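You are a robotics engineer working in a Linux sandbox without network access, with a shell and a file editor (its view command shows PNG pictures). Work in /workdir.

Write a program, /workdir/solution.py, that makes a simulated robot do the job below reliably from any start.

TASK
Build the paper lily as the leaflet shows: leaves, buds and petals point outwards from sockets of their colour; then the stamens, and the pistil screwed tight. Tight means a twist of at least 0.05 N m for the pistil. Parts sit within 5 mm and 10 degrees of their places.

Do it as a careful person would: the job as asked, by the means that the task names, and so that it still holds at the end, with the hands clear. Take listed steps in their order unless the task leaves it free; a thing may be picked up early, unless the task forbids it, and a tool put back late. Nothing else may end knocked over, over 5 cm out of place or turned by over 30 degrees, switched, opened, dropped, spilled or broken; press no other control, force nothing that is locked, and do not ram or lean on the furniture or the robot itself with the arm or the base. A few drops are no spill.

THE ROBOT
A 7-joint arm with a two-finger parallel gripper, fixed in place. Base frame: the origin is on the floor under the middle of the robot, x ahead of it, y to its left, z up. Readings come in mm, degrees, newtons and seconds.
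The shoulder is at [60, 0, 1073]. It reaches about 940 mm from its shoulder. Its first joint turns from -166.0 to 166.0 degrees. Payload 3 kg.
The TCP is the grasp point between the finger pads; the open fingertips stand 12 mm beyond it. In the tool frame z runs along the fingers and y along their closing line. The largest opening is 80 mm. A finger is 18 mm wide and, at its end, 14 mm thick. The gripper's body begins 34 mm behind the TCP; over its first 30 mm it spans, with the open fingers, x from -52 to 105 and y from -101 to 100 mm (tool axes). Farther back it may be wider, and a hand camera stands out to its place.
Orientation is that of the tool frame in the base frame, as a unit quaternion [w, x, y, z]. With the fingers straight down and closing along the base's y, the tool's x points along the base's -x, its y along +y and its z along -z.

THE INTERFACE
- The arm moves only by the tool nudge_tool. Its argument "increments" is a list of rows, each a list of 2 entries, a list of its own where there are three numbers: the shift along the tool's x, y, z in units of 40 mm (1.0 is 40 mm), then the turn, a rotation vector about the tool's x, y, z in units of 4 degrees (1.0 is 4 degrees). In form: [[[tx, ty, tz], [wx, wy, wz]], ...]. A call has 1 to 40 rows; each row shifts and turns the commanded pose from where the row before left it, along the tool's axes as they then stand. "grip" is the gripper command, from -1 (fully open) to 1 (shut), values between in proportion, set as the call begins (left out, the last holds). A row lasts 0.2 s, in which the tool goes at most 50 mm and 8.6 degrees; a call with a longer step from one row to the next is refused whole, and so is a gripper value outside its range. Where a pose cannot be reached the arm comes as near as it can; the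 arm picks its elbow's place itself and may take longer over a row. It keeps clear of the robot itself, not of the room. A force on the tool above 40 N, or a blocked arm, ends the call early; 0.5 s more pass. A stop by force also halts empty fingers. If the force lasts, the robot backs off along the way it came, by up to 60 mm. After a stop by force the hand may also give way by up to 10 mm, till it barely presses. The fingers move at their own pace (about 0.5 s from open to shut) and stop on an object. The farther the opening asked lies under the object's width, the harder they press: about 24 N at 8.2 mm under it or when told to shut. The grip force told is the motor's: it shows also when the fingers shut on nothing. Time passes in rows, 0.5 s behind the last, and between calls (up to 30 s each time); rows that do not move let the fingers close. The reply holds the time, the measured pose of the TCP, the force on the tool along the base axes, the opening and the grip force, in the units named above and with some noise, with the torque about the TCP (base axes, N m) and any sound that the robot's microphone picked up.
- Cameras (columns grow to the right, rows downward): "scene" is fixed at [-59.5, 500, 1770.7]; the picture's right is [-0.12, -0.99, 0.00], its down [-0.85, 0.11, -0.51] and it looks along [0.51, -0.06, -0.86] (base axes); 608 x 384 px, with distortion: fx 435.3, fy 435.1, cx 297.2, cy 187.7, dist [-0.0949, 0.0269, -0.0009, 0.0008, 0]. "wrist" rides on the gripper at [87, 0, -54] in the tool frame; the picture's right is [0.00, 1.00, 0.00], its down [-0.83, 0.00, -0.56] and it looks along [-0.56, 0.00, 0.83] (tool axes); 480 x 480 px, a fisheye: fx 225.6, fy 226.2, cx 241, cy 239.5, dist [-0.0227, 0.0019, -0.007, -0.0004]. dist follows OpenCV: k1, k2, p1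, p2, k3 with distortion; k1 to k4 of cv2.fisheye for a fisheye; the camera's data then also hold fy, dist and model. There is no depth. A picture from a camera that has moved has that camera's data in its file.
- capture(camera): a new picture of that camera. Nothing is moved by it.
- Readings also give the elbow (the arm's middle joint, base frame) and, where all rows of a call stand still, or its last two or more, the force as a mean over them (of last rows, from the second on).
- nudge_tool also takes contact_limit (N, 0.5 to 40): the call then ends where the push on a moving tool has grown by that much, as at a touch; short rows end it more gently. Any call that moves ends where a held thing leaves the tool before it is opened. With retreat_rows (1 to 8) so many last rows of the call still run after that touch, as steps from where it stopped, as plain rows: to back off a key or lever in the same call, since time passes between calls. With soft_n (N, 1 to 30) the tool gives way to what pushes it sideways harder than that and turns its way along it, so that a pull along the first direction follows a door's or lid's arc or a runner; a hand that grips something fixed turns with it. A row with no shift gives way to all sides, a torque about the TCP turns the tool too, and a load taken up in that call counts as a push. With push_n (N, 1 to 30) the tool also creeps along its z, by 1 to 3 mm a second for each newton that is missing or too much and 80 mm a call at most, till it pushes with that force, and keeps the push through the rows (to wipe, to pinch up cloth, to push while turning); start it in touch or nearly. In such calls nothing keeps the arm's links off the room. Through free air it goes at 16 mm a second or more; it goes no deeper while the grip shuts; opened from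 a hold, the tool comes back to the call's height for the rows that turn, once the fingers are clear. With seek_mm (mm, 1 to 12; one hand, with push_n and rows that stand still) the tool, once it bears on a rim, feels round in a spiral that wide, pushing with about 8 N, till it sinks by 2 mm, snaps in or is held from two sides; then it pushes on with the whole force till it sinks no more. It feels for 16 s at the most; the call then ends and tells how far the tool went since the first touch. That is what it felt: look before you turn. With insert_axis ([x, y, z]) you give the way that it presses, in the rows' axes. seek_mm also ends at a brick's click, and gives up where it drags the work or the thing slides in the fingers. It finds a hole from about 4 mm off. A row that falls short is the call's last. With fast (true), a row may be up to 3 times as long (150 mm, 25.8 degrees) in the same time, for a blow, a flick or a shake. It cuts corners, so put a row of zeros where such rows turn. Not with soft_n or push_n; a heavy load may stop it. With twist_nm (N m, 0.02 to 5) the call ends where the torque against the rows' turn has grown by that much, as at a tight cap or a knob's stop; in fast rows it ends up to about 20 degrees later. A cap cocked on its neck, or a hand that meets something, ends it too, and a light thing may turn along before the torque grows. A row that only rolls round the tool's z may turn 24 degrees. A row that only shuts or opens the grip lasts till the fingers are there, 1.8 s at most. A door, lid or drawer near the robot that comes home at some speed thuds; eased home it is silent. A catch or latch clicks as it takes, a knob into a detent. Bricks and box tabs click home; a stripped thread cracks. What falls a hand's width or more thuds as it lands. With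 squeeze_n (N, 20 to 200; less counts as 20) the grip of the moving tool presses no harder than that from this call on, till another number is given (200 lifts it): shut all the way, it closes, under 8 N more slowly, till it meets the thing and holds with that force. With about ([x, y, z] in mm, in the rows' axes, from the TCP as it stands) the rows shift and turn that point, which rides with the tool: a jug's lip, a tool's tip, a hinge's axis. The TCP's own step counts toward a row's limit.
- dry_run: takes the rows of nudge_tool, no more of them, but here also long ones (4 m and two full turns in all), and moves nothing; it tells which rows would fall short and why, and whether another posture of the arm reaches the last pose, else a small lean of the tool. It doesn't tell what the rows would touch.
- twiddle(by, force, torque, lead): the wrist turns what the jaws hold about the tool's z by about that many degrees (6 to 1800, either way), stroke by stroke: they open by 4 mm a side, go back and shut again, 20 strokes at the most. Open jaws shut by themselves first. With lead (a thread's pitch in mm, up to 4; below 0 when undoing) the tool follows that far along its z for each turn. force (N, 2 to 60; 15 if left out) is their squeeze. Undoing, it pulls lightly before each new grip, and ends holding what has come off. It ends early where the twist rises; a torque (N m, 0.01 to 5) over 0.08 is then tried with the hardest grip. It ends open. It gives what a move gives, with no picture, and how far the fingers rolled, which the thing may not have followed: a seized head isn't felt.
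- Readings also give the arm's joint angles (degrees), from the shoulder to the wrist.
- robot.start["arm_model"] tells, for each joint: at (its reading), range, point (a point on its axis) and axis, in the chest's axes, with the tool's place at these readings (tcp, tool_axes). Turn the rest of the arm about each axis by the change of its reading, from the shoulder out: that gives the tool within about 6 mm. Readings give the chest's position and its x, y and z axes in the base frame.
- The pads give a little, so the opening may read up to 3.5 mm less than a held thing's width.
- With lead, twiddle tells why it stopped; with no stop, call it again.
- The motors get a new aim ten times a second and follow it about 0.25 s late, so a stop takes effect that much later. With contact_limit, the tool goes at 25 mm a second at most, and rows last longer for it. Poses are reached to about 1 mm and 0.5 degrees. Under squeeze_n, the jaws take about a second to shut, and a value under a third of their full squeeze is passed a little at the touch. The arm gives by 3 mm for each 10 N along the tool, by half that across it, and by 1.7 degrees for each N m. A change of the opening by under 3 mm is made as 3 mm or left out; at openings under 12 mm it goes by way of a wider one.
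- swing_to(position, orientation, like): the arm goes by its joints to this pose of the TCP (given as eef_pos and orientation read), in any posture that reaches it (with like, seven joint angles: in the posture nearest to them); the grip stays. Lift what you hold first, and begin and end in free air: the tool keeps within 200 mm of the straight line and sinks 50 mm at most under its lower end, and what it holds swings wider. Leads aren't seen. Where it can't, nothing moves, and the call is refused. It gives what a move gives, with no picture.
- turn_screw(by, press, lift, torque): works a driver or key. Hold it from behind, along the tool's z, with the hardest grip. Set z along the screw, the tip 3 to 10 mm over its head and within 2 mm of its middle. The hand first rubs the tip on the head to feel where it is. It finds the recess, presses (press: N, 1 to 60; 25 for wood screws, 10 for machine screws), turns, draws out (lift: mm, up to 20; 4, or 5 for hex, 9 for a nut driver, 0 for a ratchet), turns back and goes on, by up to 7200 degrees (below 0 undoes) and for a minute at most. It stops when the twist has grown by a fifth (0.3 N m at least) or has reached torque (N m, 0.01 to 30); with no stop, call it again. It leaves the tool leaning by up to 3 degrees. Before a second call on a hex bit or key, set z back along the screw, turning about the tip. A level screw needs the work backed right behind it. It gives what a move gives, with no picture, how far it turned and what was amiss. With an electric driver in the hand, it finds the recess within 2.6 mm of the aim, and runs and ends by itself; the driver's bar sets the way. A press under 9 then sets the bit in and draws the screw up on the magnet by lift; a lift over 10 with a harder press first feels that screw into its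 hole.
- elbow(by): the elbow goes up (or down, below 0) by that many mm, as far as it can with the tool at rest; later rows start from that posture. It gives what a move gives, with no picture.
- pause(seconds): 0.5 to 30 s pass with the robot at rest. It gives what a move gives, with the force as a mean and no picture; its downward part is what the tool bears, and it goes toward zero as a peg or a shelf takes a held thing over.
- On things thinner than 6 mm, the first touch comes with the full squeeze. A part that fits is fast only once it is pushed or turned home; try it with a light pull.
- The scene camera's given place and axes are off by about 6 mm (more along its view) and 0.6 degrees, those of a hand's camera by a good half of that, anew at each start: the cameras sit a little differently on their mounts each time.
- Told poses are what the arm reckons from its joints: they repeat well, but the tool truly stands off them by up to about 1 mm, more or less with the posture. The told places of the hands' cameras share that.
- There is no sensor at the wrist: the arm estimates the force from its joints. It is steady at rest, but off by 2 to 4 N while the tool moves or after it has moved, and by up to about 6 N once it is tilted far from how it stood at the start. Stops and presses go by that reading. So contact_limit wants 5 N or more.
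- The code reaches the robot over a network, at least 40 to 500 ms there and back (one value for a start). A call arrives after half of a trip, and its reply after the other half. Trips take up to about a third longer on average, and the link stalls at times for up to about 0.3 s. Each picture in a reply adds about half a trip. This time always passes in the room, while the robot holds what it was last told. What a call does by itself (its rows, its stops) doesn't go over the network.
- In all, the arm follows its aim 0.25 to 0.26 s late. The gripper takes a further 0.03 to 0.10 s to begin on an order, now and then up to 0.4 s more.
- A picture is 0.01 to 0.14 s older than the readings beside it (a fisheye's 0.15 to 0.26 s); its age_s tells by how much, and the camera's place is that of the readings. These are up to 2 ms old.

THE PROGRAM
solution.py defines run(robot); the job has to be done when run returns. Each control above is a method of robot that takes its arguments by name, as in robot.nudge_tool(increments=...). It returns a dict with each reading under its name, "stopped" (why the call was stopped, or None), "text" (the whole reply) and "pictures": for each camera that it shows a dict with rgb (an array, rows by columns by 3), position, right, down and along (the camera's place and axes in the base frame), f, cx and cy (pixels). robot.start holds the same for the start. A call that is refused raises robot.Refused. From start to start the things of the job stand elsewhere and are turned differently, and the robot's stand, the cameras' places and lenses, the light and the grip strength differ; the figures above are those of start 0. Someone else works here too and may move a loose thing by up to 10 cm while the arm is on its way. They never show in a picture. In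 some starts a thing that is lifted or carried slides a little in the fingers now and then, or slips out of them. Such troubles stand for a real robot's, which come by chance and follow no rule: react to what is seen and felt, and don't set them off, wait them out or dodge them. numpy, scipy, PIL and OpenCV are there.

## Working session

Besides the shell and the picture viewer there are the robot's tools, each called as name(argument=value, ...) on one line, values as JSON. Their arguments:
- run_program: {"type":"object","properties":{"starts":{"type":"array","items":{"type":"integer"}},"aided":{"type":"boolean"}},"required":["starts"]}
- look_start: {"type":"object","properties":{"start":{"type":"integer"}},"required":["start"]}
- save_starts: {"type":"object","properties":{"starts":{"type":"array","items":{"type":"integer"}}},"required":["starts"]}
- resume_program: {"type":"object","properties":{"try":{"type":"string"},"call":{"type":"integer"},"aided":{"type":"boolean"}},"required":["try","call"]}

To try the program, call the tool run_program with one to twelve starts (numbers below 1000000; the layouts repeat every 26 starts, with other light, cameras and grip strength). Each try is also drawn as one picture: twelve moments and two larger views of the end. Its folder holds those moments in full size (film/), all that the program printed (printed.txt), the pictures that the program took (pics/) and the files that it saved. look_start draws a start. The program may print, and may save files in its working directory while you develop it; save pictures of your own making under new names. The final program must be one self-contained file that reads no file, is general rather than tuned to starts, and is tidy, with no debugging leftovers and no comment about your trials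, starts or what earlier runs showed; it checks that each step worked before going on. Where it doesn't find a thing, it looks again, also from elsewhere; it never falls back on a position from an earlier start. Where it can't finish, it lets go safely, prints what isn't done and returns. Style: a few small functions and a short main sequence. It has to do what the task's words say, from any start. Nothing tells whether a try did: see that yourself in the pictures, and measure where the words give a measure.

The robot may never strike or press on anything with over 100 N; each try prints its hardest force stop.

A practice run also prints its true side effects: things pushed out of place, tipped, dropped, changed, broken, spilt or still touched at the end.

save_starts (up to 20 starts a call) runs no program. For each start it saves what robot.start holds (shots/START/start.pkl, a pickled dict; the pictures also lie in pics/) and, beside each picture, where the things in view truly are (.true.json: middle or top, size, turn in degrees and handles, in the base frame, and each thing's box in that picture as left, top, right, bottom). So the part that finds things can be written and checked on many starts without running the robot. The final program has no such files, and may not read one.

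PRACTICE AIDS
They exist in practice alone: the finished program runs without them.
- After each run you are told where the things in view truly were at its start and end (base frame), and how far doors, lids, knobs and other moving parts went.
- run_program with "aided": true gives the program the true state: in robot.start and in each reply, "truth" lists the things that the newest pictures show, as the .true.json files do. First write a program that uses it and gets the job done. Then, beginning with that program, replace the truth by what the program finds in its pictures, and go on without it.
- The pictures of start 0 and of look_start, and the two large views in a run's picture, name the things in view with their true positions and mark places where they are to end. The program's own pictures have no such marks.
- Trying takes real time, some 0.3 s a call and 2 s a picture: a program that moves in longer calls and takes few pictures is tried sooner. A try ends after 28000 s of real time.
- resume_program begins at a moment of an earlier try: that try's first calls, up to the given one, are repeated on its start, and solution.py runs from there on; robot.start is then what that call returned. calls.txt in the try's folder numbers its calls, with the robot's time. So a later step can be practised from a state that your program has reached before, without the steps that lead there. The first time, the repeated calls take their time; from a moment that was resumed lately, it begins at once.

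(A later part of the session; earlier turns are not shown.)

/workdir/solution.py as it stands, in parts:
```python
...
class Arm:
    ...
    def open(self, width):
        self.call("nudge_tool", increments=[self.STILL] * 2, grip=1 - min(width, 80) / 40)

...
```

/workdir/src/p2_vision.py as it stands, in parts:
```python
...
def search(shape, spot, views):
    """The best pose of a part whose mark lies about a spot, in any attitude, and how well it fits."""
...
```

```bash
cd /workdir && cat runs/057_start144/printed.txt | tail -5; ls runs/057_start144/pics | tail -8; ls runs/057_start146/pics; cat runs/057_start144/pics/$(ls runs/057_start144/pics | grep json | tail -1); cat dev/tail.py | head -80; cat dev/show.py | head -40; sed -n 125,175p src/p6_moves.py
```

```text
Stopped: it found no way there; nothing moved. Not done: 1 x red petal, 1 x stamen ring, 1 x pistil.
983_wrist.json
983_wrist.png
988_wrist.json
988_wrist.png
996_wrist.json
996_wrist.png
999_wrist.json
999_wrist.png
000_scene.json
000_scene.png
000_wrist.json
000_wrist.png
009_wrist.json
009_wrist.png
012_wrist.json
012_wrist.png
016_wrist.json
016_wrist.png
{"position": [514.1, 158.1, 894.0], "right": [-0.6288, 0.6325, 0.4522], "down": [0.7697, 0.4247, 0.4766], "along": [0.1095, 0.6478, -0.7539], "f": 225.6, "cx": 241.0, "cy": 239.5, "fy": 226.2, "dist": [-0.0227, 0.0019, -0.007, -0.0004], "model": "fisheye", "age_s": 0.17}

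# ======== development hooks (not part of the final program)
import pickle as _pk, time as _time, traceback as _tb, sys as _sys
_L = open('log.txt', 'w'); _V = []; _F = []; _S = {'n': 0, 'arm': None, 'depth': 0, 'scene': None}; _t0 = _time.process_time()
def _rss(): import resource; return resource.getrusage(resource.RUSAGE_SELF).ru_maxrss // 1024
def _eul(p): return ' '.join('%.1f' % v for v in np.r_[p[:3, 3], Rotation.from_matrix(p[:3, :3]).as_euler('ZYX', degrees=True)])
def _v(a): return ' '.join('%.1f' % v for v in np.ravel(a))
def _log(*a):
    print('c%d' % _S['n'], '  ' * _S['depth'], *a, file=_L, flush=True)
def _desc(g, sh):
    e = Rotation.from_matrix(((turn(Y, 17.7) if sh is BUD else np.eye(4)) @ g.tool @ turn(X, 180))[:3, :3]).as_euler('XYZ', degrees=True)
    return 'r%.0fl%.0f%s' % (e[0], e[1], 'i' if abs(e[2]) > 90 else 'o')
_call = Arm.call
def _c(self, control, **k):
    _S['n'] += 1; _S['arm'] = self
    r = _call(self, control, **k)
    snd = [l for l in self.reading['text'].split('\n') if 'sound' in l.lower() or 'heard' in l.lower()]
    if snd: _log('SOUND', snd)
    if r or 'squeeze_n' in k or control != 'nudge_tool':
        _log(control, {a: b for a, b in k.items() if a in ('contact_limit', 'squeeze_n', 'by')}, 'op %.1f g%.0f' % (self.opening, self.reading['gripper_force']), 'F', _v(self.reading['contact_force']), (r or '')[:90] if control != 'twiddle' else (r, _v(self.pose[:3, 3]), self.reading['text'][:300]))
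    return r
Arm.call = _c
_look = Arm.look
def _l(self):
    v = _look(self); _S['n'] += 1; v.n = len(_V)
    _V.append(dict(tool=v.tool, opening=v.opening, mount=self.camera.mount, call=_S['n'], angles=self.angles)); return v
Arm.look = _l
_refine = refine
def refine(shape, pose, views, doubt=(6, 10), reaches=(6, 4, 3, 2, 1.5), held=False):
    frame = views[0].tool if held else np.eye(4)
    p, q = _refine(shape, pose, views, doubt, reaches, held); who = _sys._getframe(1)
    while who.f_code.co_name.startswith('<'): who = who.f_back
    who = who.f_code.co_name
    if who not in ('search', 'find_holders', 'find_stand', 'find_furniture', 'track', 'find_swung'): _fit(who, shape, pose, p, q, views, frame)
    _S['q'] = _S.get('q', [])[-1:] + [q]
    return p, q
def _fit(who, shape, pose, p, q, views, frame, extra=''):
    _log('f%d' % len(_F), who, shape.name, 'v', *[v.n for v in views], 'q %.2f' % q + extra, 'd', _v(difference(pose, p)))
    _F.append((shape.name, frame @ pose, frame @ p, [v.n for v in views], q, who))
_track = track
def track(shape, pose, views, doubt, held=False):
    frame = views[0].tool if held else np.eye(4)
    p, q = _track(shape, pose, views, doubt, held)
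    _fit(_sys._getframe(1).f_code.co_name, shape, pose, p, q, views, frame, ' (%.2f %.2f)' % tuple(_S['q'])); return p, q
_search = search
def search(shape, spot, views):
    p, q = _search(shape, spot, views); _fit('search', shape, shift(spot), p, q, views, np.eye(4)); return p, q
def _wrap(name, before=None, after=None):
    f = globals().get(name)
    if f is None: return
    def g(*a, **k):
        if before: _log(name, before(*a, **k))
        _S['depth'] += 1
        try: r = f(*a, **k)
        finally: _S['depth'] -= 1
        if after: _log(name, '->', after(r, *a, **k))
        return r
    globals()[name] = g
_ti = Trouble.__init__
def _tr(self, *a): _ti(self, *a); _log('TROUBLE', *a); _S.setdefault('tr', []).append('c%d %s' % (_S['n'], str(a[0])[:60]))
Trouble.__init__ = _tr
def _site(s): return '%s(%s)' % (s.socket.shape.name[:5] if s.socket else 'table%d' % s.cost, _eul(s.pose))
def _snap(scene):
    if scene.stand: _S.setdefault('scenes', []).append((_S['n'], [(k, t.shape.name, t.pose.copy()) for k in ('furniture', 'loose', 'mounted') for t in getattr(scene, k)] + [('stand', 'stand', scene.stand.pose.copy())], scene.top))
    if len(_S.get('scenes', [])) % 5 == 1: _dump()
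    return ''
def _dump(): _pk.dump(dict(views=_V, fits=_F, scenes=_S['scenes'], start=_S['start']), open('dump.pkl', 'wb'))
_wrap('advance', lambda arm, sc, sh: '=== %s m%d cpu%d %dMB' % (sh.name, len(sc.mounted), _time.process_time() - _t0, _rss()) + _snap(sc))
_wrap('inspect', None, lambda r, arm, sc, p: p.shape.name + ' ' + _eul(p.pose) + ' r%d low %.1f' % (radius(p.middle), p.skin[:, 2].min() - TABLE) + _snap(sc))
_wrap('carry', lambda arm, sc, p, v, m, *a: 'none' if not m.grip else '%.1f %s %s gap %.1f' % (m.cost, _desc(m.grip, p.shape), _site(m.target), m.target.gap(m.grip)))
_glide = Arm.glide
def _g(self, *goals, **k):
    r = _glide(self, *goals, **k)
    if r == 'the arm fell short' or 'push_n' in k: _log('PUSH' if 'push_n' in k else 'SHORT', _v(difference(goals[-1], self.pose)), 'z %.1f' % (self.pose[2, 3] - TABLE), 'F', _v(self.reading['contact_force']), 'st %d' % stretch(goals[-1]), *([self.angles.round().astype(int), self.reading['text'][:160].replace('\n', '|')] if r else []))
    return r
Arm.glide = _g
_wrap('take_hold', None, lambda r, arm, sc, p, g, v: 'held-plan ' + _v(difference(inverse(g.tool), arm.held.pose)))
_wrap('insert', lambda arm, sc, s: _site(s) + ' gap %.1f' % s.gap(held_grip(arm)) + _snap(sc))
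_wrap('let_go', lambda arm, sc, p: 'off ' + _v(difference(np.eye(4), inverse(p) @ arm.pose @ arm.held.pose)))
from lib import *
SHP={s.name:s for s in [*MARKS,STAND,HOLDER,BOARD,LEAFLET,EASEL]}; SHP['flower']=STAND
def load(run):
    d=pickle.load(open('/workdir/runs/'+run+'/dump.pkl','rb')); s=d['start']
    files=sorted(glob.glob('/workdir/runs/%s/pics/*_wrist.png'%run),key=lambda p:int(os.path.basename(p).split('_')[0]))[1:]
    def view(i):
        v=d['views'][i]; v['rgb']=v['rgb'] if 'rgb' in v else cv2.imread(files[i])[...,::-1].copy(); cam=Camera(s['pictures']['wrist'],tool_of(s)); cam.mount=v['mount']
        return View(cam,v['rgb'],v['tool'],v['opening'])
    return d,view
def scene_at(d,call):
    n,things,top=[s for s in d['scenes'] if s[0]<=call][-1]
    S=Scene(Joints(d['start'])); S.inland=CELL*(ndimage.distance_transform_edt(top)-ndimage.distance_transform_edt(~top))
    for k,name,p in things:
        if k=='stand': S.stand=Thing(STAND,p)
        else: getattr(S,k).append(Thing(SHP[name],p))
    return S
def sheet(ims,cols,name='tmp/a.png'):
    while len(ims)%cols: ims.append(ims[0]*0)
    cv2.imwrite('/workdir/'+name,np.vstack([np.hstack(ims[i:i+cols]) for i in range(0,len(ims),cols)]))
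if __name__=='__main__':
    d,view=load(sys.argv[1]); ims=[]; size=int(os.environ.get('S',330))
    for a in sys.argv[2:]:
        if a[0]=='v': view(int(a[1:])); ims.append(cv2.resize(d['views'][int(a[1:])]['rgb'][...,::-1],(size,size),interpolation=cv2.INTER_AREA)); cv2.putText(ims[-1],a,(3,14),0,.5,(0,0,255),1); continue
        f,_,k=a[1:].partition('.'); name,p0,p,vs,q,who=d['fits'][int(f)]
        for i in ([vs[int(k)]] if k else vs):
            ims.append(draw(view(i),[(SHP[name],p)],size,pad=int(os.environ.get('P',24)))); cv2.putText(ims[-1],f'f{f} v{i} {who} {q:.2f}',(3,14),0,.5,(0,0,255),1)
    sheet(ims,min(len(ims),int(os.environ.get('C',4))))

def rawviews(run):
    import json
    f=sorted(glob.glob('/workdir/runs/%s/pics/*_wrist.png'%run),key=lambda p:int(os.path.basename(p).split('_')[0]))
    def pic(p):
        j=json.load(open(p[:-3]+'json')); j['rgb']=cv2.imread(p)[...,::-1].copy(); return j
    s=pic(f[0]); cam=Camera(s,np.eye(4)); o=pickle.load(open('/workdir/runs/043_start89/dump.pkl','rb'))['start']; cam.mount=M=Camera(o['pictures']['wrist'],tool_of(o)).mount
    def view(i):
        j=pic(f[i+1]); c=Camera(j,np.eye(4)).mount
        return View(cam,j['rgb'],c@inverse(M),10)
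    return view
    for shape, region, heights in levels:
        if count := scene.missing(shape) - len(scene.spare(shape)):
            known = [part for part in scene.things() if part.shape is shape]
            scene.loose += find_parts(shape, count, views, region, heights, known)


def survey(arm, scene):
    """Finds the furniture, and all else on the table that is not accounted for."""
    if not scene.stand:
        scene.inland = find_table(look_down(arm, scene, [(450, -60), (450, 0), (450, 60)], 1170))
    views = sweep(arm, scene)
    if not scene.stand:
        calibrate(arm.camera, views)
    scene.inland = find_table(views)
    leaflet, boards = find_furniture(views, scene.top)
    scene.furniture = [leaflet, *boards]
    scene.stand = scene.stand or Thing(STAND, find_stand(STAND, views, scene.top & scene.bare)[0])
    gather(scene, views + (locate_stand(arm, scene) if scene.mounted else []), True)
    scene.furniture += [holder for board in boards for holder in find_holders(views, board)]


def locate_stand(arm, scene):
    """Measures the stand from four sides, and follows it if it has moved. Returns the views."""
    for _ in range(4):
        spot, flower = scene.stand.pose[:3, 3], scene.flower()
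        views = look_around(arm, scene, spot)
        pose, quality = track(flower, scene.stand.pose, views, (2, 2, 0.3, 0.03, 0.03, 2))
        if quality < 0.5:
            found = find_stand(flower, views, footprint(spot[None], 160))
            pose, quality = found if found[1] > quality else (pose, quality)
        if quality < 0.3:
            pose = find_stand(flower, sweep(arm, scene), scene.top & scene.bare)[0]
        scene.move_stand(pose)
        if quality > 0.3 and np.linalg.norm(pose[:3, 3] - spot) < 15:
            return views
    raise Trouble("the stand is not to be seen")


def settled(scene, part, pose, views):
    """A fitted pose, corrected by what the part rests on. A lying pistil's is unrolled, as its flats do not show."""
    shape, corners = part.shape, apply(pose, part.shape.corners)
    if corners[:, 2].min() > TABLE + 2 and gap_in_plan(corners, scene.cloud(part)) > 4:
        lower, quality = refine(shape, grounded(shape, pose), views, (3, 3, 0.3, 3, 3, 3), (4, 3, 2, 1.5))
        pose = lower if quality > 0.4 else pose
    if shape is PISTIL and tilt(pose) > 30:
        return pose @ turn(Z, azimuth(pose[2]) + 90)
    height = apply(pose, PEG[0])[:, 2].min() - TABLE
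    if shape in RESTING and height < 15 and tilt(pose) < 90:  # the peg's end is on the table or on a board
        return shift(0, 0, round(height, -1) - height) @ pose
    return pose
```

View /workdir/runs/057_start144/film.png

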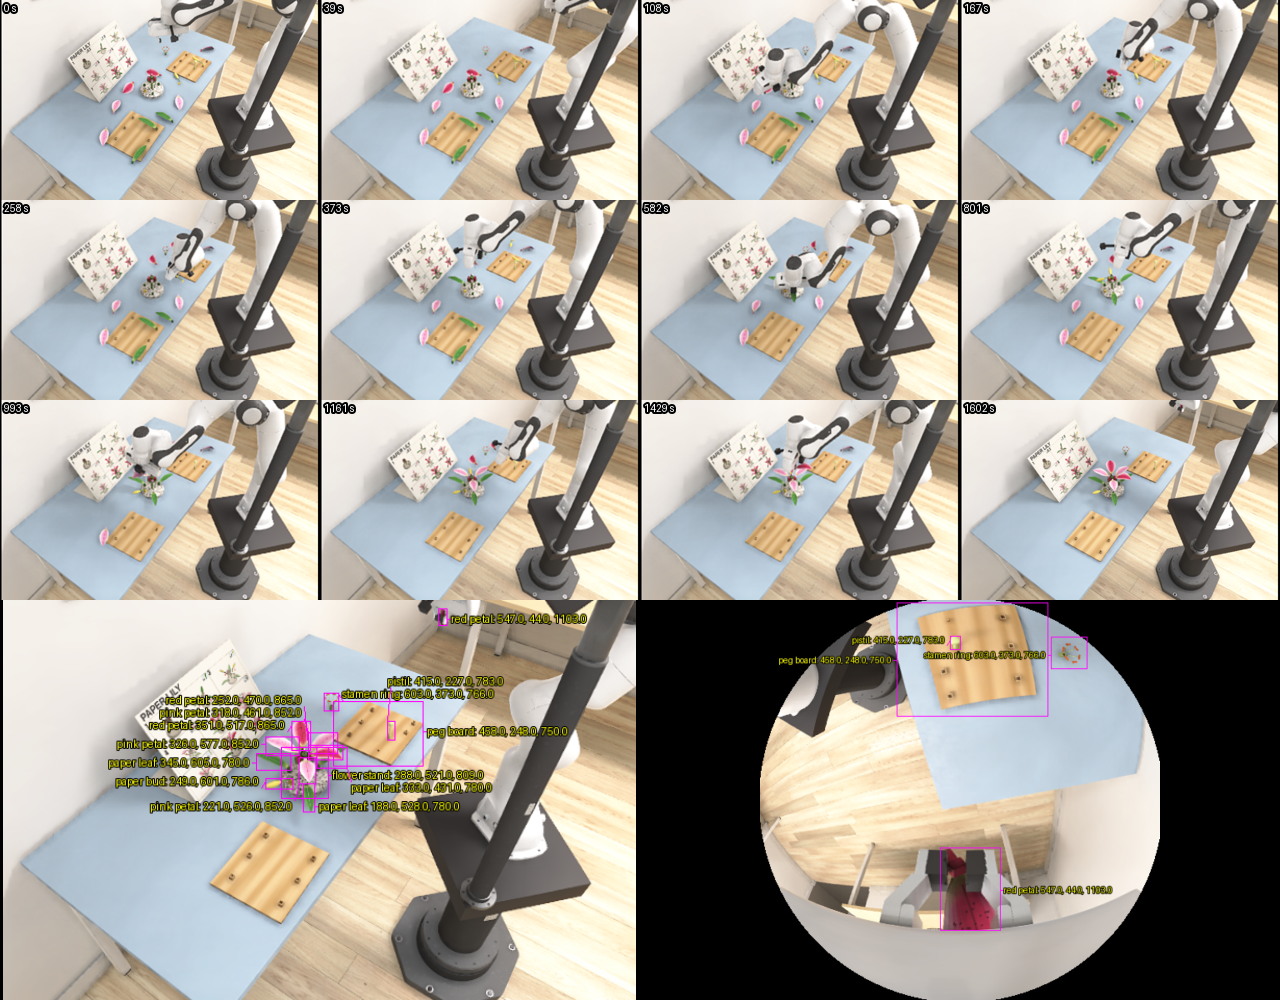

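```bash
cd /workdir && ./mk && ./py - <<'E'
import cv2, numpy as np
r='/workdir/runs/057_start146/pics/'
cv2.imwrite('/workdir/tmp/a.png',np.hstack([cv2.resize(cv2.imread(r+n+'_wrist.png'),(400,400)) for n in ('009','012','016')]))
E
grep -n "def find_table" -B12 -A28 src/p2_vision.py
```

```text
2137 solution.py
327-    _, yaw, cell = max(best)
328-    return shift(FLOOR_PLAN[cell] + TABLE * Z) @ turn(Z, yaw)
329-
330-
331-def nearest(views, spot, count=4):
332-    """The views that show a spot best."""
333-    def remoteness(view):
334-        hidden = 1 - lookup(view.visible, view.pixels(spot + box((-25, -25, 0), (25, 25, 0)))).mean()
335-        return np.linalg.norm(view.pose()[:3, 3] - spot) + 500 * hidden
336-    return sorted(views, key=remoteness)[:count]
337-
338-
339:def find_table(views):
340-    """A map of how far each spot is within the table's edge."""
341-    labels, count = ndimage.label(ndimage.binary_opening(plan_view(views, 0, "table")[0] > 0.6, iterations=3))
342-    if not count:
343-        raise Trouble("the table is not to be seen")
344-    top = footprint(FLOOR_PLAN[labels == np.bincount(labels[labels > 0]).argmax()], 0)
345-    return CELL * (ndimage.distance_transform_edt(top) - ndimage.distance_transform_edt(~top))
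346-
347-
348-def find_furniture(views, top):
349-    """The leaflet and the boards."""
350-    table, white = plan_view(views, 0, "table", "stone")
351-    leaflet, boards = Thing(EASEL, scan(LEAFLET, (white - table) * top, range(0, 180, 3))), []
352-    table, wood = plan_view(views, 10, "table", "wood")
353-    for _ in range(2):
354-        pose = scan(BOARD, (wood - table) * top, range(0, 180, 3))
355-        boards.append(Thing(BOARD, refine(BOARD, pose, nearest(views, pose[:3, 3]), FLAT)[0]))
356-        wood[footprint(boards[-1].skin, 0)] = 0
357-    return leaflet, boards
358-
359-
360-def find_stand(flower, views, area):
361-    """The pose of the stand, with all that is mounted on it, and how well it fits."""
362-    table, wood = plan_view(views, 22, "table", "wood")
363-    pose = scan(STAND, (1 - 2 * table - wood) * area, [0])
364-    close = nearest(views, pose[:3, 3])
365-    fits = [refine(flower, pose @ turn(Z, yaw), close, (4, 4, 1, 0.1, 0.1, 15)) for yaw in range(0, 360, 30)]
366-    return max(fits, key=lambda fit: fit[1])
367-
```

run_program(starts=[144,146])

```text
start 144: the program ran to its end; ended at 1675 s after 1063 calls; force stops 0; side effects: none; picture: runs/058_start144/film.png
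truly, at the start (base frame, mm): flower stand middle [289.0, 523.0, 809.0], turned -35.0 degrees; paper leaf middle [82.0, 495.0, 745.0], turned 42.0 degrees; paper leaf middle [-115.0, 657.0, 751.0], turned -46.0 degrees; paper leaf middle [41.0, 590.0, 767.0], turned 48.0 degrees; paper bud middle [456.0, 195.0, 773.0], turned 45.0 degrees; paper bud middle [355.0, 358.0, 747.0], turned 29.0 degrees; pink petal middle [18.0, 814.0, 745.0], turned 165.0 degrees; pink petal middle [203.0, 739.0, 745.0], turned -22.0 degrees; pink petal middle [166.0, 392.0, 745.0], turned 172.0 degrees; red petal middle [337.0, 657.0, 746.0], turned 121.0 degrees; red petal middle [596.0, 78.0, 746.0], turned -101.0 degrees; red petal middle [429.0, 486.0, 746.0], turned 40.0 degrees; stamen ring middle [603.0, 373.0, 766.0], turned 26.0 degrees; pistil middle [417.0, 226.0, 783.0], turned -135.0 degrees; peg board middle [460.0, 247.0, 750.0], turned -45.0 degrees; leaflet middle [475.0, 773.0, 873.0], turned -39.0 degrees
truly, at the end (base frame, mm): flower stand middle [289.0, 523.0, 809.0], turned -35.0 degrees; paper leaf middle [347.0, 605.0, 780.0], turned 55.0 degrees; paper leaf middle [189.0, 532.0, 780.0], turned 175.0 degrees; paper leaf middle [331.0, 431.0, 780.0], turned -65.0 degrees; paper bud middle [252.0, 603.0, 786.0], turned 115.0 degrees; pink petal middle [317.0, 462.0, 852.0], turned -65.0 degrees; pink petal middle [222.0, 529.0, 852.0], turned 175.0 degrees; pink petal middle [328.0, 578.0, 852.0], turned 55.0 degrees; red petal middle [351.0, 517.0, 865.0], turned -5.0 degrees; red petal middle [263.0, 579.0, 865.0], turned 115.0 degrees; red petal middle [253.0, 472.0, 865.0], turned -125.0 degrees; stamen ring middle [289.0, 523.0, 879.0], turned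 79.0 degrees; pistil middle [289.0, 523.0, 902.0], turned -108.0 degrees; leaflet middle [475.0, 773.0, 873.0], turned -39.0 degrees; peg board middle [3.0, 661.0, 750.0], turned -42.0 degrees
mounted 13 calls 1063 cpu 111 MB 318 troubles 1

start 146: the program crashed; ended at 28 s after 16 calls; force stops 0; side effects: none; picture: runs/058_start146/film.png
truly, at the start (base frame, mm): flower stand middle [392.0, 348.0, 809.0], turned -133.0 degrees; paper leaf middle [1.0, 598.0, 751.0], turned 40.0 degrees; paper leaf middle [-15.0, 745.0, 745.0], turned 52.0 degrees; paper leaf middle [299.0, 586.0, 745.0], turned 47.0 degrees; paper bud middle [639.0, 63.0, 750.0], turned -167.0 degrees; paper bud middle [436.0, 155.0, 751.0], turned -58.0 degrees; pink petal middle [156.0, 781.0, 745.0], turned -49.0 degrees; pink petal middle [292.0, 664.0, 745.0], turned -136.0 degrees; pink petal middle [344.0, 524.0, 745.0], turned 54.0 degrees; red petal middle [781.0, 216.0, 746.0], turned 138.0 degrees; red petal middle [563.0, 314.0, 750.0], turned -118.0 degrees; red petal middle [261.0, 304.0, 746.0], turned 124.0 degrees; stamen ring middle [481.0, 479.0, 766.0], turned 160.0 degrees; pistil middle [517.0, 173.0, 783.0], turned -134.0 degrees; peg board middle [559.0, 195.0, 750.0], turned -44.0 degrees
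truly, at the end (base frame, mm): flower stand middle [392.0, 348.0, 809.0], turned -133.0 degrees; paper leaf middle [1.0, 598.0, 751.0], turned 40.0 degrees; paper leaf middle [-15.0, 745.0, 745.0], turned 52.0 degrees; paper leaf middle [299.0, 586.0, 745.0], turned 47.0 degrees; paper bud middle [639.0, 63.0, 750.0], turned -167.0 degrees; paper bud middle [436.0, 155.0, 751.0], turned -58.0 degrees; pink petal middle [156.0, 781.0, 745.0], turned -49.0 degrees; pink petal middle [292.0, 664.0, 745.0], turned -136.0 degrees; pink petal middle [344.0, 524.0, 745.0], turned 54.0 degrees; red petal middle [781.0, 216.0, 746.0], turned 138.0 degrees; red petal middle [563.0, 314.0, 750.0], turned -118.0 degrees; red petal middle [261.0, 304.0, 746.0], turned 124.0 degrees; stamen ring middle [481.0, 479.0, 766.0], turned 160.0 degrees; pistil middle [517.0, 173.0, 783.0], turned -134.0 degrees
rd(side - 8, 25), (*SHOULDER[:2], height) + reach * heading(side)))
    ~~~~~~^^^^^^^^^^^^^^^^^^^^^^^^^^^^^^^^^^^^^^^^^^^^^^^^^^^^^^^^^^^^^^^^^^^^^^^^^^^^^^^^^^^^^^^^^^^^^
  File "solution.py", line 1360, in travel
    arm.go(raised(goal, min(height, 1100)), step=30)
                            ^^^^^^
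UnboundLocalError: cannot access local variable 'height' where it is not associated with a value

mounted 0 calls 16 cpu 0 MB 153 troubles 1
Traceback (most recent call last):
  File "solution.py", line 2127, in run
    _dump()
    ~~~~~^^
  File "solution.py", line 2099, in _dump
    def _dump(): _pk.dump(dict(views=_V, fits=_F, scenes=_S['scenes'], start=_S['start']), open('dump.pkl', 'wb'))
                                                         ~~^^^^^^^^^^
KeyError: 'scenes'
```

View /workdir/tmp/a.png

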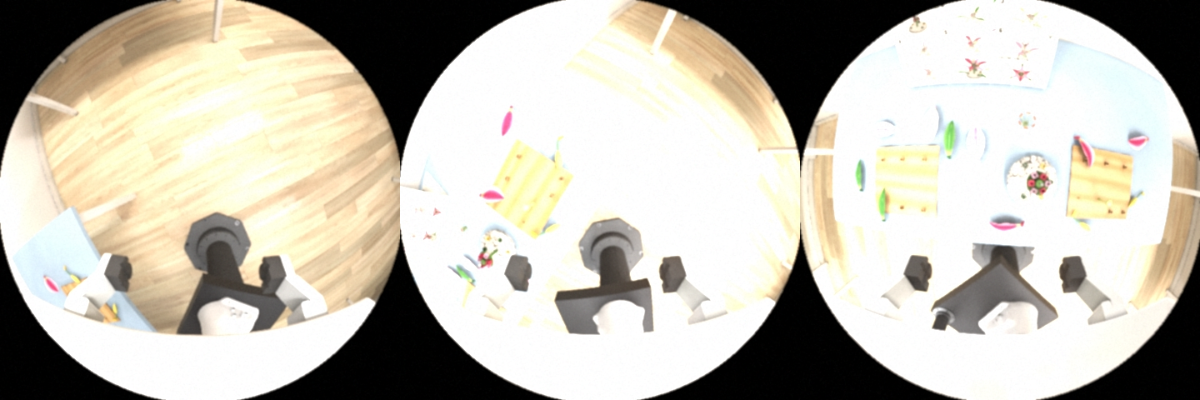

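```bash
cd /workdir && cat runs/058_start146/log.txt | head; sed -n 1,125p src/p2_vision.py; ./py - <<'E'
import cv2, numpy as np
r='/workdir/runs/057_start146/pics/'
a=cv2.imread(r+'000_scene.png'); b=cv2.imread(r+'000_wrist.png')
cv2.imwrite('/workdir/tmp/a.png',np.hstack([a,cv2.resize(b,(384,384))]))
E
```

```text
c1    swing_over 
c3      swing_to {} op 80.0 g0 F 2.5 0.8 2.2 
c13    TROUBLE the table is not to be seen
c13  free_hand 
c14    swing_over 
c16      swing_to {} op 80.0 g0 F 1.3 2.5 1.1 
c16  Traceback (most recent call last):
  File "solution.py", line 2123, in run
    try: _run(robot)
         ~~~~^^^^^^^


# ---------------------------------------------------------------- pictures

# Typical values of log(blue / green) and log(red / green) under white light.
HUES = {"table": [(0.11, -0.13), (0.0, -0.13)], "white": [(0, 0), (-0.08, 0.04)],
        "wood": [(-0.2, 0.05), (-0.22, 0.16), (-0.38, 0.2)], "yellow": [(-0.5, 0.03), (-0.7, 0.1)],
        "green": [(-0.55, -0.4), (-0.3, -0.3)], "lime": [(-0.38, -0.13), (-0.22, -0.12)],
        "pink": [(0.11, 0.11), (0.18, 0.35), (0, 0.25)], "red": [(0.22, 0.7), (0, 0.6)],
        "orange": [(-0.42, 0.45), (-0.25, 0.35)]}
# How far each hue speaks for a colour.
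COLOURS = {"table": {"table": 1}, "wood": {"wood": 1}, "stone": {"white": 1}, "crimson": {"red": 1},
           "orange": {"orange": 1, "pink": 0.8, "red": 0.6, "wood": 0.3}, "green": {"green": 1, "lime": 0.8},
           "lime": {"lime": 1, "green": 0.9, "yellow": 0.4}, "yellow": {"yellow": 1, "lime": 0.4},
           "pink": {"pink": 1, "white": 0.5}, "red": {"red": 1, "pink": 0.6, "white": 0.35},
           "blush": {"pink": 1, "red": -2}}


@lru_cache
def palette(colour):
    """How much each chroma looks like a colour, as a table."""
    chromas = np.moveaxis(np.mgrid[-64:64, -64:64], 0, -1) / 50
    nearness = {name: sum(np.exp(-((chromas - hue) ** 2).sum(-1) / 0.007) for hue in hues)
                for name, hues in HUES.items()}
    likeness = sum(share * nearness[name] for name, share in COLOURS[colour].items()) / sum(nearness.values())
    return likeness.astype(np.float32)


def lookup(layer, pixels):
    flat = np.float32(pixels).reshape(-1, pixels.shape[-2], 2)
    return cv2.remap(layer, flat, None, cv2.INTER_LINEAR).reshape(pixels.shape[:-1] + layer.shape[2:])


class Camera:
    """The fisheye on the wrist."""
    NEAREST = 21  # it shows nothing that is closer

    def __init__(self, picture, tool):
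        self.focus, self.centre = np.array([[picture["f"], picture["fy"]], [picture["cx"], picture["cy"]]])
        self.lens = [*picture["dist"][::-1], 1]
        told = shift(picture["position"])
        told[:3, :3] = Rotation.from_matrix(np.c_[picture["right"], picture["down"], picture["along"]]).as_matrix()
        self.mount = inverse(tool) @ told
        white = np.median(picture["rgb"][420:460, 200:280], axis=(0, 1))  # the gripper's body
        self.gain = np.float32(white[1] / white)
        rows, columns = np.indices(picture["rgb"].shape[:2])
        self.open = np.float32(np.hypot(columns - self.centre[0], rows - self.centre[1]) < self.focus[0])

    def pixels(self, points):
        """Where points in the camera's frame show."""
        across = np.hypot(points[..., 0], points[..., 1]) + 1e-9
        angle = np.minimum(np.arctan2(across, points[..., 2]), 1.5)
        scale = angle * np.polyval(self.lens, angle ** 2) / across
        return points[..., :2] * scale[..., None] * self.focus + self.centre

    def outline(self, shape, pose):
        """Points on the borders between a shape's colours: their places on it, normals and colours."""
        pixels = self.pixels(apply(pose, shape.corners))
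        fine = (pixels - pixels.min(0) + 4) * 3
        drawing = np.zeros(np.int32(fine.max(0)[::-1] + 13), np.uint8)
        sides, first = [], 0
        for index, piece in enumerate(shape.pieces):
            hull = first + cv2.convexHull(np.float32(fine[first:first + len(piece)]), returnPoints=False)[:, 0]
            cv2.fillConvexPoly(drawing, np.int32(fine[hull] * 16), int(shape.groups[index]), 8, 4)
            sides.append(np.c_[hull, np.roll(hull, -1), np.full(len(hull), index)])
            first += len(piece)
        starts, ends, owners = np.vstack(sides).T
        runs = fine[ends] - fine[starts]
        lengths = np.linalg.norm(runs, axis=1) + 1e-9
        marks = np.arange(1, lengths.sum(), 5)
        side = np.searchsorted(np.cumsum(lengths), marks)
        share = (1 - (np.cumsum(lengths)[side] - marks) / lengths[side])[:, None]
        normals = runs[side, ::-1] * (1, -1) / lengths[side, None]
        probes = np.int32(fine[starts[side]] + runs[side] * share + np.multiply.outer([-3, -1, 2, 6], normals) + 0.5)
        inside = drawing[probes[..., 1], probes[..., 0]] == shape.groups[owners[side]]
        points = shape.corners[starts[side]] * (1 - share) + shape.corners[ends[side]] * share
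        keep = inside[0] & inside[1] & ~inside[2] & ~inside[3] & (apply(pose, points)[:, 2] > self.NEAREST)
        return points[keep], normals[keep], shape.colours[owners[side]][keep]


class View:
    """A picture with the pose of the tool that took it."""

    def __init__(self, camera, rgb, tool, opening):
        self.camera, self.tool, self.opening = camera, tool, opening
        image = rgb * camera.gain
        self.image = np.where(rgb > 250, np.maximum(image, image[..., 1:2]), image)
        logs = np.log(cv2.GaussianBlur(self.image, (0, 0), 0.7) + 12)
        self.chroma = np.uint8(np.clip((logs[..., [2, 0]] - logs[..., 1:2]) * 50 + 64.5, 0, 127))
        self.layers = {"dark": np.clip((160 - self.image.mean(-1)) / 120, 0, 1)}
        self.unexplained = camera.open.copy()
        self.depth = np.full_like(camera.open, 9999)  # how far off the things are that are known to be in view

    @cached_property
    def visible(self):
        mask = self.camera.open.copy()
        self.blot(mask, screen(self.opening), self.tool)
        return mask

    def pose(self, mount=None):
        return self.tool @ (self.camera.mount if mount is None else mount)

    def pixels(self, points):
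        return self.camera.pixels(apply(inverse(self.pose()), points))

    def blot(self, mask, pieces, pose):
        """Clears what these pieces cover in a mask."""
        for piece in pieces:
            hull = cv2.convexHull(np.int32(self.pixels(apply(pose, piece)) + 0.5))
            cv2.fillConvexPoly(mask, hull, 0)
            cv2.polylines(mask, [hull], True, 0, 2)

    def behind(self, *things):
        """This view, for measuring what some things may partly hide."""
        points = apply(inverse(self.pose()), np.vstack([thing.skin for thing in things] + [-Z]))
        columns, rows = np.int32(self.camera.pixels(points) + 0.5).clip(0, len(self.depth) - 1).T
        view, depth = copy(self), np.full_like(self.depth, 9999)
        np.minimum.at(depth, (rows, columns), np.float32(np.linalg.norm(points, axis=1)))
        near = cv2.morphologyEx(np.where(depth < 70, depth, 9999), cv2.MORPH_OPEN, np.ones((21, 21)))  # without gaps
        view.depth = np.minimum(self.depth, cv2.erode(np.minimum(depth, near), np.ones((7, 7))))
        return view

    def shows(self, points, pixels):
        """How far points in the camera's frame are in plain view."""
        return lookup(self.visible, pixels) * (lookup(self.depth, pixels) > np.linalg.norm(points, axis=-1) - 6)
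```

View /workdir/tmp/a.png

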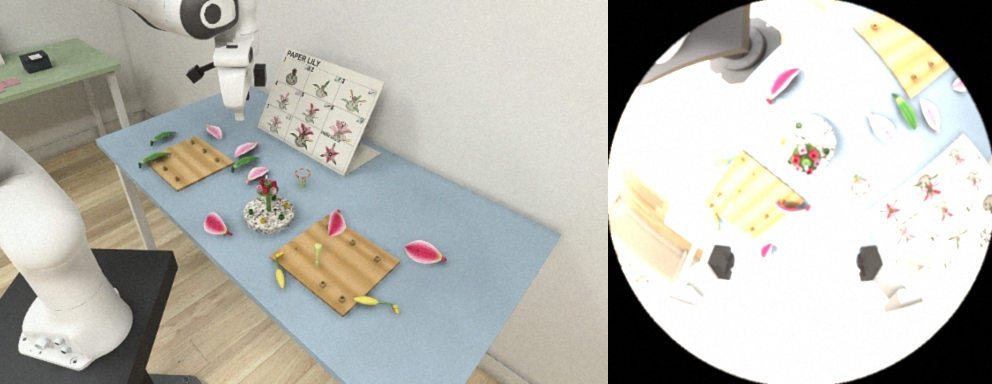

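```bash
cd /workdir && ./py - <<'E'
import cv2, numpy as np, glob, re
seen={}
for f in glob.glob('/workdir/runs/*_start*/pics/000_wrist.png')+glob.glob('/workdir/shots/*/pics/*wrist.png'):
    m=re.search(r'_start(\d+)/|shots/(\d+)/',f); n=int(m.group(1) or m.group(2))
    im=cv2.imread(f)[...,::-1]
    yy,xx=np.indices(im.shape[:2]); ok=(np.hypot(xx-241,yy-240)<220)&(yy<330)
    if n in seen and 'shots' in f: continue
    seen[n]=((im.min(-1)>245)[ok].mean(), (im.max(-1)>250)[ok].mean(), np.median(im[420:460,200:280],axis=(0,1)), f)
print(len(seen))
for n,v in sorted(seen.items(), key=lambda kv:-kv[1][0])[:14]: print(n,'%.2f %.2f'%v[:2],v[2],v[3][9:30])
print(np.percentile([v[2][1] for v in seen.values()],[0,5,25,50,75,90,95,100]))
E
sed -n 125,330p src/p2_vision.py
```

```text
112
146 0.69 0.87 [255. 255. 255.] runs/058_start146/pic
53 0.12 0.50 [212. 213. 205.] runs/040_start53/pics
106 0.11 0.52 [200. 201. 191.] runs/043_start106/pic
29 0.09 0.38 [210. 208. 205.] runs/030_start29/pics
28 0.09 0.50 [217. 206. 195.] runs/036_start28/pics
145 0.08 0.42 [245. 237. 225.] runs/057_start145/pic
117 0.08 0.24 [164. 160. 152.] runs/052_start117/pic
33 0.08 0.17 [134. 141. 137.] runs/034_start33/pics
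156 0.07 0.38 [188. 180. 168.] runs/056_start156/pic
118 0.06 0.17 [194. 193. 195.] runs/052_start118/pic
51 0.05 0.35 [205. 197. 187.] runs/050_start51/pics
124 0.05 0.56 [208. 204. 186.] runs/054_start124/pic
26 0.04 0.31 [184. 180. 168.] runs/033_start26/pics
111 0.03 0.26 [194. 190. 179.] runs/043_start111/pic
[104.   134.65 159.   182.   197.   204.9  213.9  255.  ]
        return lookup(self.visible, pixels) * (lookup(self.depth, pixels) > np.linalg.norm(points, axis=-1) - 6)

    def layer(self, colour):
        if colour not in self.layers:
            self.layers[colour] = palette(colour)[self.chroma[..., 0], self.chroma[..., 1]]
        return self.layers[colour]

    def edges(self, shape, pose, reach):
        """For points on a shape's outline, the edge within reach: points, normals, edge pixels and weights."""
        points, normals, colours = self.camera.outline(shape, pose)
        pixels = self.camera.pixels(apply(pose, points))
        if len(points) and shape.name != "pads":
            keep = self.shows(apply(pose, points), pixels) > 0.99
            points, normals, colours, pixels = points[keep], normals[keep], colours[keep], pixels[keep]
        if not len(points):
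            return points, normals, pixels, np.zeros(0)
        steps = np.arange(-reach - 2.5, reach + 2.6, 0.5)
        lines = pixels[:, None] + normals[:, None] * steps[:, None]
        image, likeness = lookup(self.image, lines), np.zeros(lines.shape[:2])
        for colour in set(colours):
            likeness[colours == colour] = lookup(self.layer(colour), lines[colours == colour])
        slope = np.linalg.norm(image[:, 6:-4] - image[:, 4:-6], axis=2)
        drop = np.clip((likeness[:, :-10] + likeness[:, 2:-8] - likeness[:, 8:-2] - likeness[:, 10:]) / 1.2, 0.02, 1)
        merit = slope * drop * np.exp(-0.5 * (steps[5:-5] / reach) ** 2)
        rows, best = np.arange(len(points)), merit.argmax(1)
        for _ in range(2):
            best = np.clip(best, 1, slope.shape[1] - 2)
            before, top, after = (slope[rows, best + step] for step in (-1, 0, 1))
            bend = np.minimum(before - 2 * top + after, -1e-6)
            offset = steps[5:-5][best] + np.clip((before - after) / bend / 4, -1, 1)
            best = best + np.argmax([before, top, after], 0) - 1
        return points, normals, pixels + normals * offset[:, None], np.clip(merit.max(1) / 10, 0, 1)


# ---------------------------------------------------------------- fitting shapes to pictures

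def align(scene, doubt, reaches):
    """Finds the unknowns with which the outlines lie on the edges, and the share of outline that does.

    scene(unknowns) lists (view, shape, pose in the camera); doubt tells how far each unknown may be from 0.
    """
    unknowns = np.zeros(len(doubt))
    for reach in reaches:
        found = [view.edges(shape, pose, reach) for view, shape, pose in scene(unknowns)]
        sure = np.concatenate([weights for *_, weights in found])
        share = np.concatenate([np.full(len(weights), 25 / max(len(weights), 25)) for *_, weights in found])

        def misses(values):
            return np.concatenate([((view.camera.pixels(apply(pose, points)) - targets) * normals).sum(1)
                                   for (view, _, pose), (points, normals, targets, _) in zip(scene(values), found)])

        miss = misses(unknowns)
        slopes = np.transpose([misses(unknowns + step) - miss for step in np.diag(doubt) / 1000]) * 1000
        change, noise = np.zeros(len(doubt)), 0.25 * reach
        for _ in range(4):
            weighted = slopes.T * sure * share / (noise ** 2 + (miss + slopes @ change) ** 2)
            change = -np.linalg.solve(weighted @ slopes + np.eye(len(doubt)), weighted @ miss + unknowns / doubt)
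        unknowns = unknowns + change * doubt
    return unknowns, (sure / (1 + misses(unknowns) ** 4)).sum() / max(len(sure), 30)


WIDE = (16, 12, 8, 5, 3, 2, 1.5)  # reaches, in pixels, for an outline that may be far off


def refine(shape, pose, views, doubt=(6, 10), reaches=(6, 4, 3, 2, 1.5), held=False):
    """The pose near a given one that fits the views best, and how well it does.

    A held part's pose is in the tool frame, and it turns about the pads.
    """
    pivot = shift(7 * Z if held else pose[:3, 3])

    def moved(twist):
        return twisted(pivot, twist) @ inverse(pivot) @ pose

    def scene(twist):
        return [(view, shape, inverse(view.camera.mount if held else view.pose()) @ moved(twist)) for view in views]
    twist, quality = align(scene, np.repeat(doubt, 6 // len(doubt)), reaches)
    return moved(twist), quality


def track(shape, pose, views, doubt, held=False):
    """The fit close to a known pose, unless one farther off is clearly better."""
    near = refine(shape, pose, views, doubt, (5, 3, 2, 1.5), held)
    far = refine(shape, pose, views, np.multiply(doubt, 6), WIDE, held)
    return far if far[1] > max(1.3 * near[1], 0.4) else near


def calibrate(camera, views, stand=None):
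    """Finds how the camera really sits, from the pads and, if given, from the stand."""
    mount = camera.mount

    def scene(unknowns):
        moved = twisted(mount, unknowns[:6])
        seen = [(view, pads(view.opening), inverse(moved)) for view in views[:3]]
        return seen + [(view, STAND, inverse(view.pose(moved)) @ twisted(stand.pose, unknowns[6:]))
                       for view in views if stand]
    reaches = (5, 3, 2, 1.5, 1.5) if stand else WIDE
    unknowns, _ = align(scene, np.r_[4, 4, 4, 0.4, 0.4, 0.4, 4, 4, 1, 0.2, 0.2, 5], reaches)
    camera.mount = twisted(mount, unknowns[:6])
    if stand:
        stand.pose = twisted(stand.pose, unknowns[6:])


def agreement(shape, poses, views):
    """For many poses, the share of a shape that shows in its own colours, less the share that does not."""
    points, normals, colours = shape.probes
    total = 0
    for view in views:
        local = inverse(view.pose()) @ poses
        spots = points @ local[:, :3, :3].transpose(0, 2, 1) + local[:, None, :3, 3]
        pixels = view.camera.pixels(spots)
        facing = abs(np.einsum("pnd,pd->pn", normals @ local[:, :3, :3].transpose(0, 2, 1), spots[:, 0]))
        area = facing / np.linalg.norm(spots[:, :1], axis=2) * view.shows(spots, pixels)
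        for colour in set(colours):
            own = colours == colour
            total += (area[:, own] * (2 * lookup(view.layer(colour), pixels[:, own]) - 0.8)).sum(1)
    return total / len(views)


# What gives each part away: a patch's place on it, colour and size, and the heights at which it may be.
MARKS = {RED: ((50, 0, 22), "crimson", 12, (12, 24, 40)), PINK: ((50, 0, 18), "blush", 12, (12, 24, 40)),
         LEAF: ((54, 0, 18), "green", 12, (12, 24, 40)), BUD: ((55, 0, 24), "yellow", 8, (9, 20, 32, 45)),
         PISTIL: ((0, 0, 60), "lime", 3, (8, 17, 60, 70)), STAMENS: ((0, 0, 9), "lime", 3, (9, 18))}


def absurdity(shape, pose):
    """How much it speaks against a fit that it lies in the table."""
    return max(0, TABLE - 5 - apply(pose, shape.corners)[:, 2].min()) / 20


def search(shape, spot, views):
    """The best pose of a part whose mark lies about a spot, in any attitude, and how well it fits."""
    random, from_mark = np.random.default_rng(0), shift(np.negative(MARKS[shape][0]))
    attitudes = list(product(range(0, 360, 15), (-15, 15), range(0, 360, 30)))
    poses = np.tile(shift(spot), (len(attitudes), 1, 1))
    poses[:, :3, :3] = Rotation.from_euler("ZYX", attitudes, degrees=True).as_matrix()
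    poses = poses[np.argsort(-agreement(shape, poses @ from_mark, views))[:40]]
    for size in np.geomspace(1, 0.2, 9):
        trials = np.repeat(poses, 12, 0)
        noise = random.normal(size=(len(trials), 6)) * size * (np.arange(len(trials)) % 12 > 0)[:, None]
        trials[:, :3, :3] = Rotation.from_rotvec(noise[:, 3:] * 0.2).as_matrix() @ trials[:, :3, :3]
        trials[:, :3, 3] += noise[:, :3] * 4
        scores = agreement(shape, trials @ from_mark, views).reshape(-1, 12)
        poses = trials.reshape(-1, 12, 4, 4)[np.arange(len(scores)), scores.argmax(1)]
    starts = []
    for pose in poses[np.argsort(-scores.max(1))]:
        if len(starts) < 5 and all(apart(pose, other)[1] > 20 for other in starts):
            starts.append(pose)
    if shape is PISTIL:  # its two ends look much alike
        starts += [pose @ pivoted(-26 * Z, X, 180) for pose in starts[:3]]
    if shape in (STAMENS, PISTIL):
        starts += [shift(spot) @ turn(Z, yaw) for yaw in (0, 20, 40)]
    poses, qualities = zip(*(refine(shape, pose @ from_mark, views, reaches=(4, 3, 2, 1.5)) for pose in starts))
    qualities = np.subtract(qualities, [absurdity(shape, pose) for pose in poses])
    best = np.argmax(qualities + agreement(shape, np.array(poses), views))
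    return poses[best], qualities[best]


# ---------------------------------------------------------------- the table from above

CELL = 4
FLOOR_PLAN = np.moveaxis(np.mgrid[-352:1150:CELL, -1102:1100:CELL, 0:1][..., 0], 0, -1).astype(float)


def plan_view(views, height, *colours):
    """Maps of how much the views agree on each colour at a height above the table."""
    totals, weights = 0, 1e-12
    for view in views:
        points = apply(inverse(view.pose()), FLOOR_PLAN + (TABLE + height) * Z)
        pixels = view.camera.pixels(points)
        weight = lookup(view.visible, pixels) / (points ** 2).sum(-1) ** 1.5
        totals = totals + weight * [lookup(view.layer(colour) * view.unexplained, pixels) for colour in colours]
        weights = weights + weight
    return totals / weights


def cell_of(points):
    cells = np.int32((points - FLOOR_PLAN[0, 0])[..., :2] / CELL + 0.5)
    return tuple(np.clip(cells, 0, np.subtract(FLOOR_PLAN.shape[:2], 1)).T)


def footprint(points, margin):
    """The cells under the hull of some points, widened by a margin."""
    cells = np.zeros(FLOOR_PLAN.shape[:2], np.uint8)
    cv2.fillConvexPoly(cells, cv2.convexHull(np.int32((points - FLOOR_PLAN[0, 0])[:, 1::-1] / CELL + 0.5)), 1)
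    if margin < 0:
        return ndimage.distance_transform_edt(cells) * CELL > -margin
    return ndimage.distance_transform_edt(1 - cells) * CELL <= margin


def peak(values):
    return np.unravel_index(values.argmax(), values.shape)


def scan(shape, contrast, yaws):
    """The flat pose in which a shape's rim has most contrast inside and least outside."""
    best, centre = [], np.array([70, 70])
    for yaw in yaws:
        corners = apply(turn(Z, yaw), shape.corners) + FLOOR_PLAN[tuple(centre)]
        inner, body, outer = (1.0 * footprint(corners, margin)[:141, :141] for margin in (-16, 0, 16))
        scores = cv2.filter2D(contrast, -1, 2 * body - inner - outer, borderType=cv2.BORDER_CONSTANT)
        best.append((scores.max(), yaw, peak(scores)))
    _, yaw, cell = max(best)
    return shift(FLOOR_PLAN[cell] + TABLE * Z) @ turn(Z, yaw)
```

```bash
cd /workdir && ./mk final >/dev/null && cat >> solution.py <<'E'

def run(robot):
    np.set_printoptions(precision=1, suppress=True, linewidth=150)
    import pickle
    s = dict(robot.start)
    print({k: (np.round(v, 3).tolist() if k != 'text' else v[:200]) for k, v in s.items() if k in ('eef_pos', 'orientation', 'joint angles', 'elbow', 'text', 'opening')})
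    print(list(s))
    pickle.dump({k: v for k, v in s.items() if k != 'pictures'}, open('state.pkl', 'wb'))
E
cat dev/mkres.py; grep -n "def put" -A42 src/p6_moves.py
```

```text
# mkres.py RUN CALL [max advances]: a tail that goes on from a logged state
import sys,pickle,base64,zlib
run,call=sys.argv[1],int(sys.argv[2]); most=int(sys.argv[3]) if len(sys.argv)>3 else 99
d=pickle.load(open(f'/workdir/runs/{run}/dump.pkl','rb')); st=dict(d['start']); st['pictures']={'wrist':st['pictures']['wrist']}
blob=base64.b64encode(zlib.compress(pickle.dumps((st,[s for s in d['scenes'] if s[0]<=call][-1],[v for v in d['views'] if v['call']<=call][-1]['mount'])))).decode()
open('/workdir/dev/res.py','w').write(f'''
import base64 as _b, zlib as _z
_st, (_n, _things, _top), _mount = _pk.loads(_z.decompress(_b.b64decode("{blob}")))
class _R: start = _st
def _run(robot):
    _S['start'] = _st; arm = Arm(_R); arm.robot, arm.reading = robot, robot.start; arm.aim = arm.pose; arm.camera.mount = _mount
    scene = Scene(arm.joints); scene.inland = CELL * (ndimage.distance_transform_edt(_top) - ndimage.distance_transform_edt(~_top))
    shapes = {{s.name: s for s in [*MARKS, STAND, HOLDER, BOARD, EASEL]}}
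    for k, name, p in _things:
        if k == 'stand': scene.stand = Thing(STAND, p)
        else: getattr(scene, k).append(Thing(shapes[name], p))
    try:
        for _ in range({most}):
            shape = next(filter(scene.missing, SEATS), None)
            if shape is None: break
            persist(advance, arm, scene, shape)
    except Trouble as t: print('stopped', t)
''')
412:def put(arm, scene, sites):
413-    """Puts the held part at the first of some sites that takes it, or else at the best place on the table."""
414-    def cost(site):
415-        return site.put(grip) + site.effort(grip) if site.put(grip) < np.inf else np.inf
416-
417-    def rests():
418-        part = Thing(arm.held.shape, placed(downward(0) @ arm.held.pose, arm.pose[:3, 3]))
419-        yield from sorted(scene.rests(part), key=cost)
420-    grip = held_grip(arm)
421-    for site in chain(sites, rests()):
422-        if cost(site) < np.inf:
423-            (insert if site.socket else lay)(arm, scene, site)
424-            if not arm.held:
425-                return
426-            grip = held_grip(arm)
427-    raise Trouble(f"there is no place for the {arm.held.shape.name}")
428-
429-
430-def way_aside(scene, part):
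431-    """The best move of a part to a roomy place on the table."""
432-    return best_move(scene.source(part), list(scene.rests(part)), part.grips)
433-
434-
435-# ---------------------------------------------------------------- pushing parts that no grip fits
436-
437-@dataclass
438-class Shove:
439-    """A push on a lying part: where and which way, how the part moves step by step, and how poor a choice it is."""
440-    point: np.ndarray
441-    way: np.ndarray
442-    motions: list
443-    cost: float
444-
445-
446-def awkwardness(scene, part, pose):
447-    """How poorly a part would lie in a pose: hard to grip, far off, hemmed in, by the flower or by the table's edge."""
448-    site, middle = Site(part.shape, pose, scene.cloud(part), scene.joints), apply(pose, part.shape.middle)
449-    least = 20
450-    for grip in grips(part.shape):
451-        least = min(least, grip.cost + site.take(grip)) if grip.cost < min(least - 2, 15) else least
452-    far_off = max(radius(pose[:3, 3]) - 750, 0) / 8 + np.maximum(radius(middle) - (750, 800), 0).sum() / 15
453-    by_edge = max(50 - scene.inland[cell_of(middle)], 0) / 3
454-    by_flower = max(190 - scene.off_flower(middle), 0) / 5
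```

resume_program(try="057_start144", call=1079)

```text
start 144: the program ran to its end; ended at 1514 s after 0 calls; force stops 0; side effects: lily inner is still touched; picture: runs/059_start144/film.png
truly, at the start (base frame, mm): flower stand middle [289.0, 523.0, 809.0], turned -35.0 degrees; paper leaf middle [82.0, 495.0, 745.0], turned 42.0 degrees; paper leaf middle [-115.0, 657.0, 751.0], turned -46.0 degrees; paper leaf middle [41.0, 590.0, 767.0], turned 48.0 degrees; paper bud middle [456.0, 195.0, 773.0], turned 45.0 degrees; paper bud middle [355.0, 358.0, 747.0], turned 29.0 degrees; pink petal middle [18.0, 814.0, 745.0], turned 165.0 degrees; pink petal middle [203.0, 739.0, 745.0], turned -22.0 degrees; pink petal middle [166.0, 392.0, 745.0], turned 172.0 degrees; red petal middle [337.0, 657.0, 746.0], turned 121.0 degrees; red petal middle [596.0, 78.0, 746.0], turned -101.0 degrees; red petal middle [429.0, 486.0, 746.0], turned 40.0 degrees; stamen ring middle [603.0, 373.0, 766.0], turned 26.0 degrees; pistil middle [417.0, 226.0, 783.0], turned -135.0 degrees; peg board middle [460.0, 247.0, 750.0], turned -45.0 degrees; leaflet middle [475.0, 773.0, 873.0], turned -39.0 degrees
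truly, at the end (base frame, mm): flower stand middle [288.0, 521.0, 809.0], turned -34.0 degrees; paper leaf middle [345.0, 605.0, 780.0], turned 56.0 degrees; paper leaf middle [188.0, 528.0, 780.0], turned 176.0 degrees; paper leaf middle [333.0, 431.0, 780.0], turned -64.0 degrees; paper bud middle [377.0, 516.0, 786.0], turned -4.0 degrees; paper bud middle [249.0, 601.0, 786.0], turned 116.0 degrees; pink petal middle [318.0, 461.0, 852.0], turned -64.0 degrees; pink petal middle [221.0, 526.0, 852.0], turned 176.0 degrees; pink petal middle [326.0, 577.0, 852.0], turned 56.0 degrees; red petal middle [252.0, 470.0, 865.0], turned -124.0 degrees; red petal middle [496.0, 158.0, 1132.0], turned 43.0 degrees; red petal middle [351.0, 517.0, 865.0], turned -4.0 degrees; stamen ring middle [603.0, 373.0, 766.0], turned 26.0 degrees; pistil middle [415.0, 227.0, 783.0], turned -135.0 degrees; peg board middle [458.0, 248.0, 750.0], turned -44.0 degrees
{'text': 'clock: 1514.0\neef_pos: [463.7, 120.0, 1129.5]\norientation: [-0.119, -0.372, 0.894, 0.22]\ncontact_force: [1.3, -1.4, 0.0]\nft_torque: [0.21, 0.21, -0.26]\nopening: 10.0\ngripper_force: 23.0\njoint angles: ', 'eef_pos': [463.7, 120.0, 1129.5], 'orientation': [-0.119, -0.372, 0.894, 0.22], 'opening': 10.0, 'joint angles': [-90.2, 44.4, 113.3, 123.2, -12.4, 87.8, -9.4], 'elbow': [134.8, -198.0, 1322.0]}
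['stopped', 'text', 'clock', 'eef_pos', 'orientation', 'contact_force', 'ft_torque', 'opening', 'gripper_force', 'joint angles', 'elbow', "joints allow a turn about the tool's z of", 'chest position', 'chest axes', 'pictures', 'arm_model']
```

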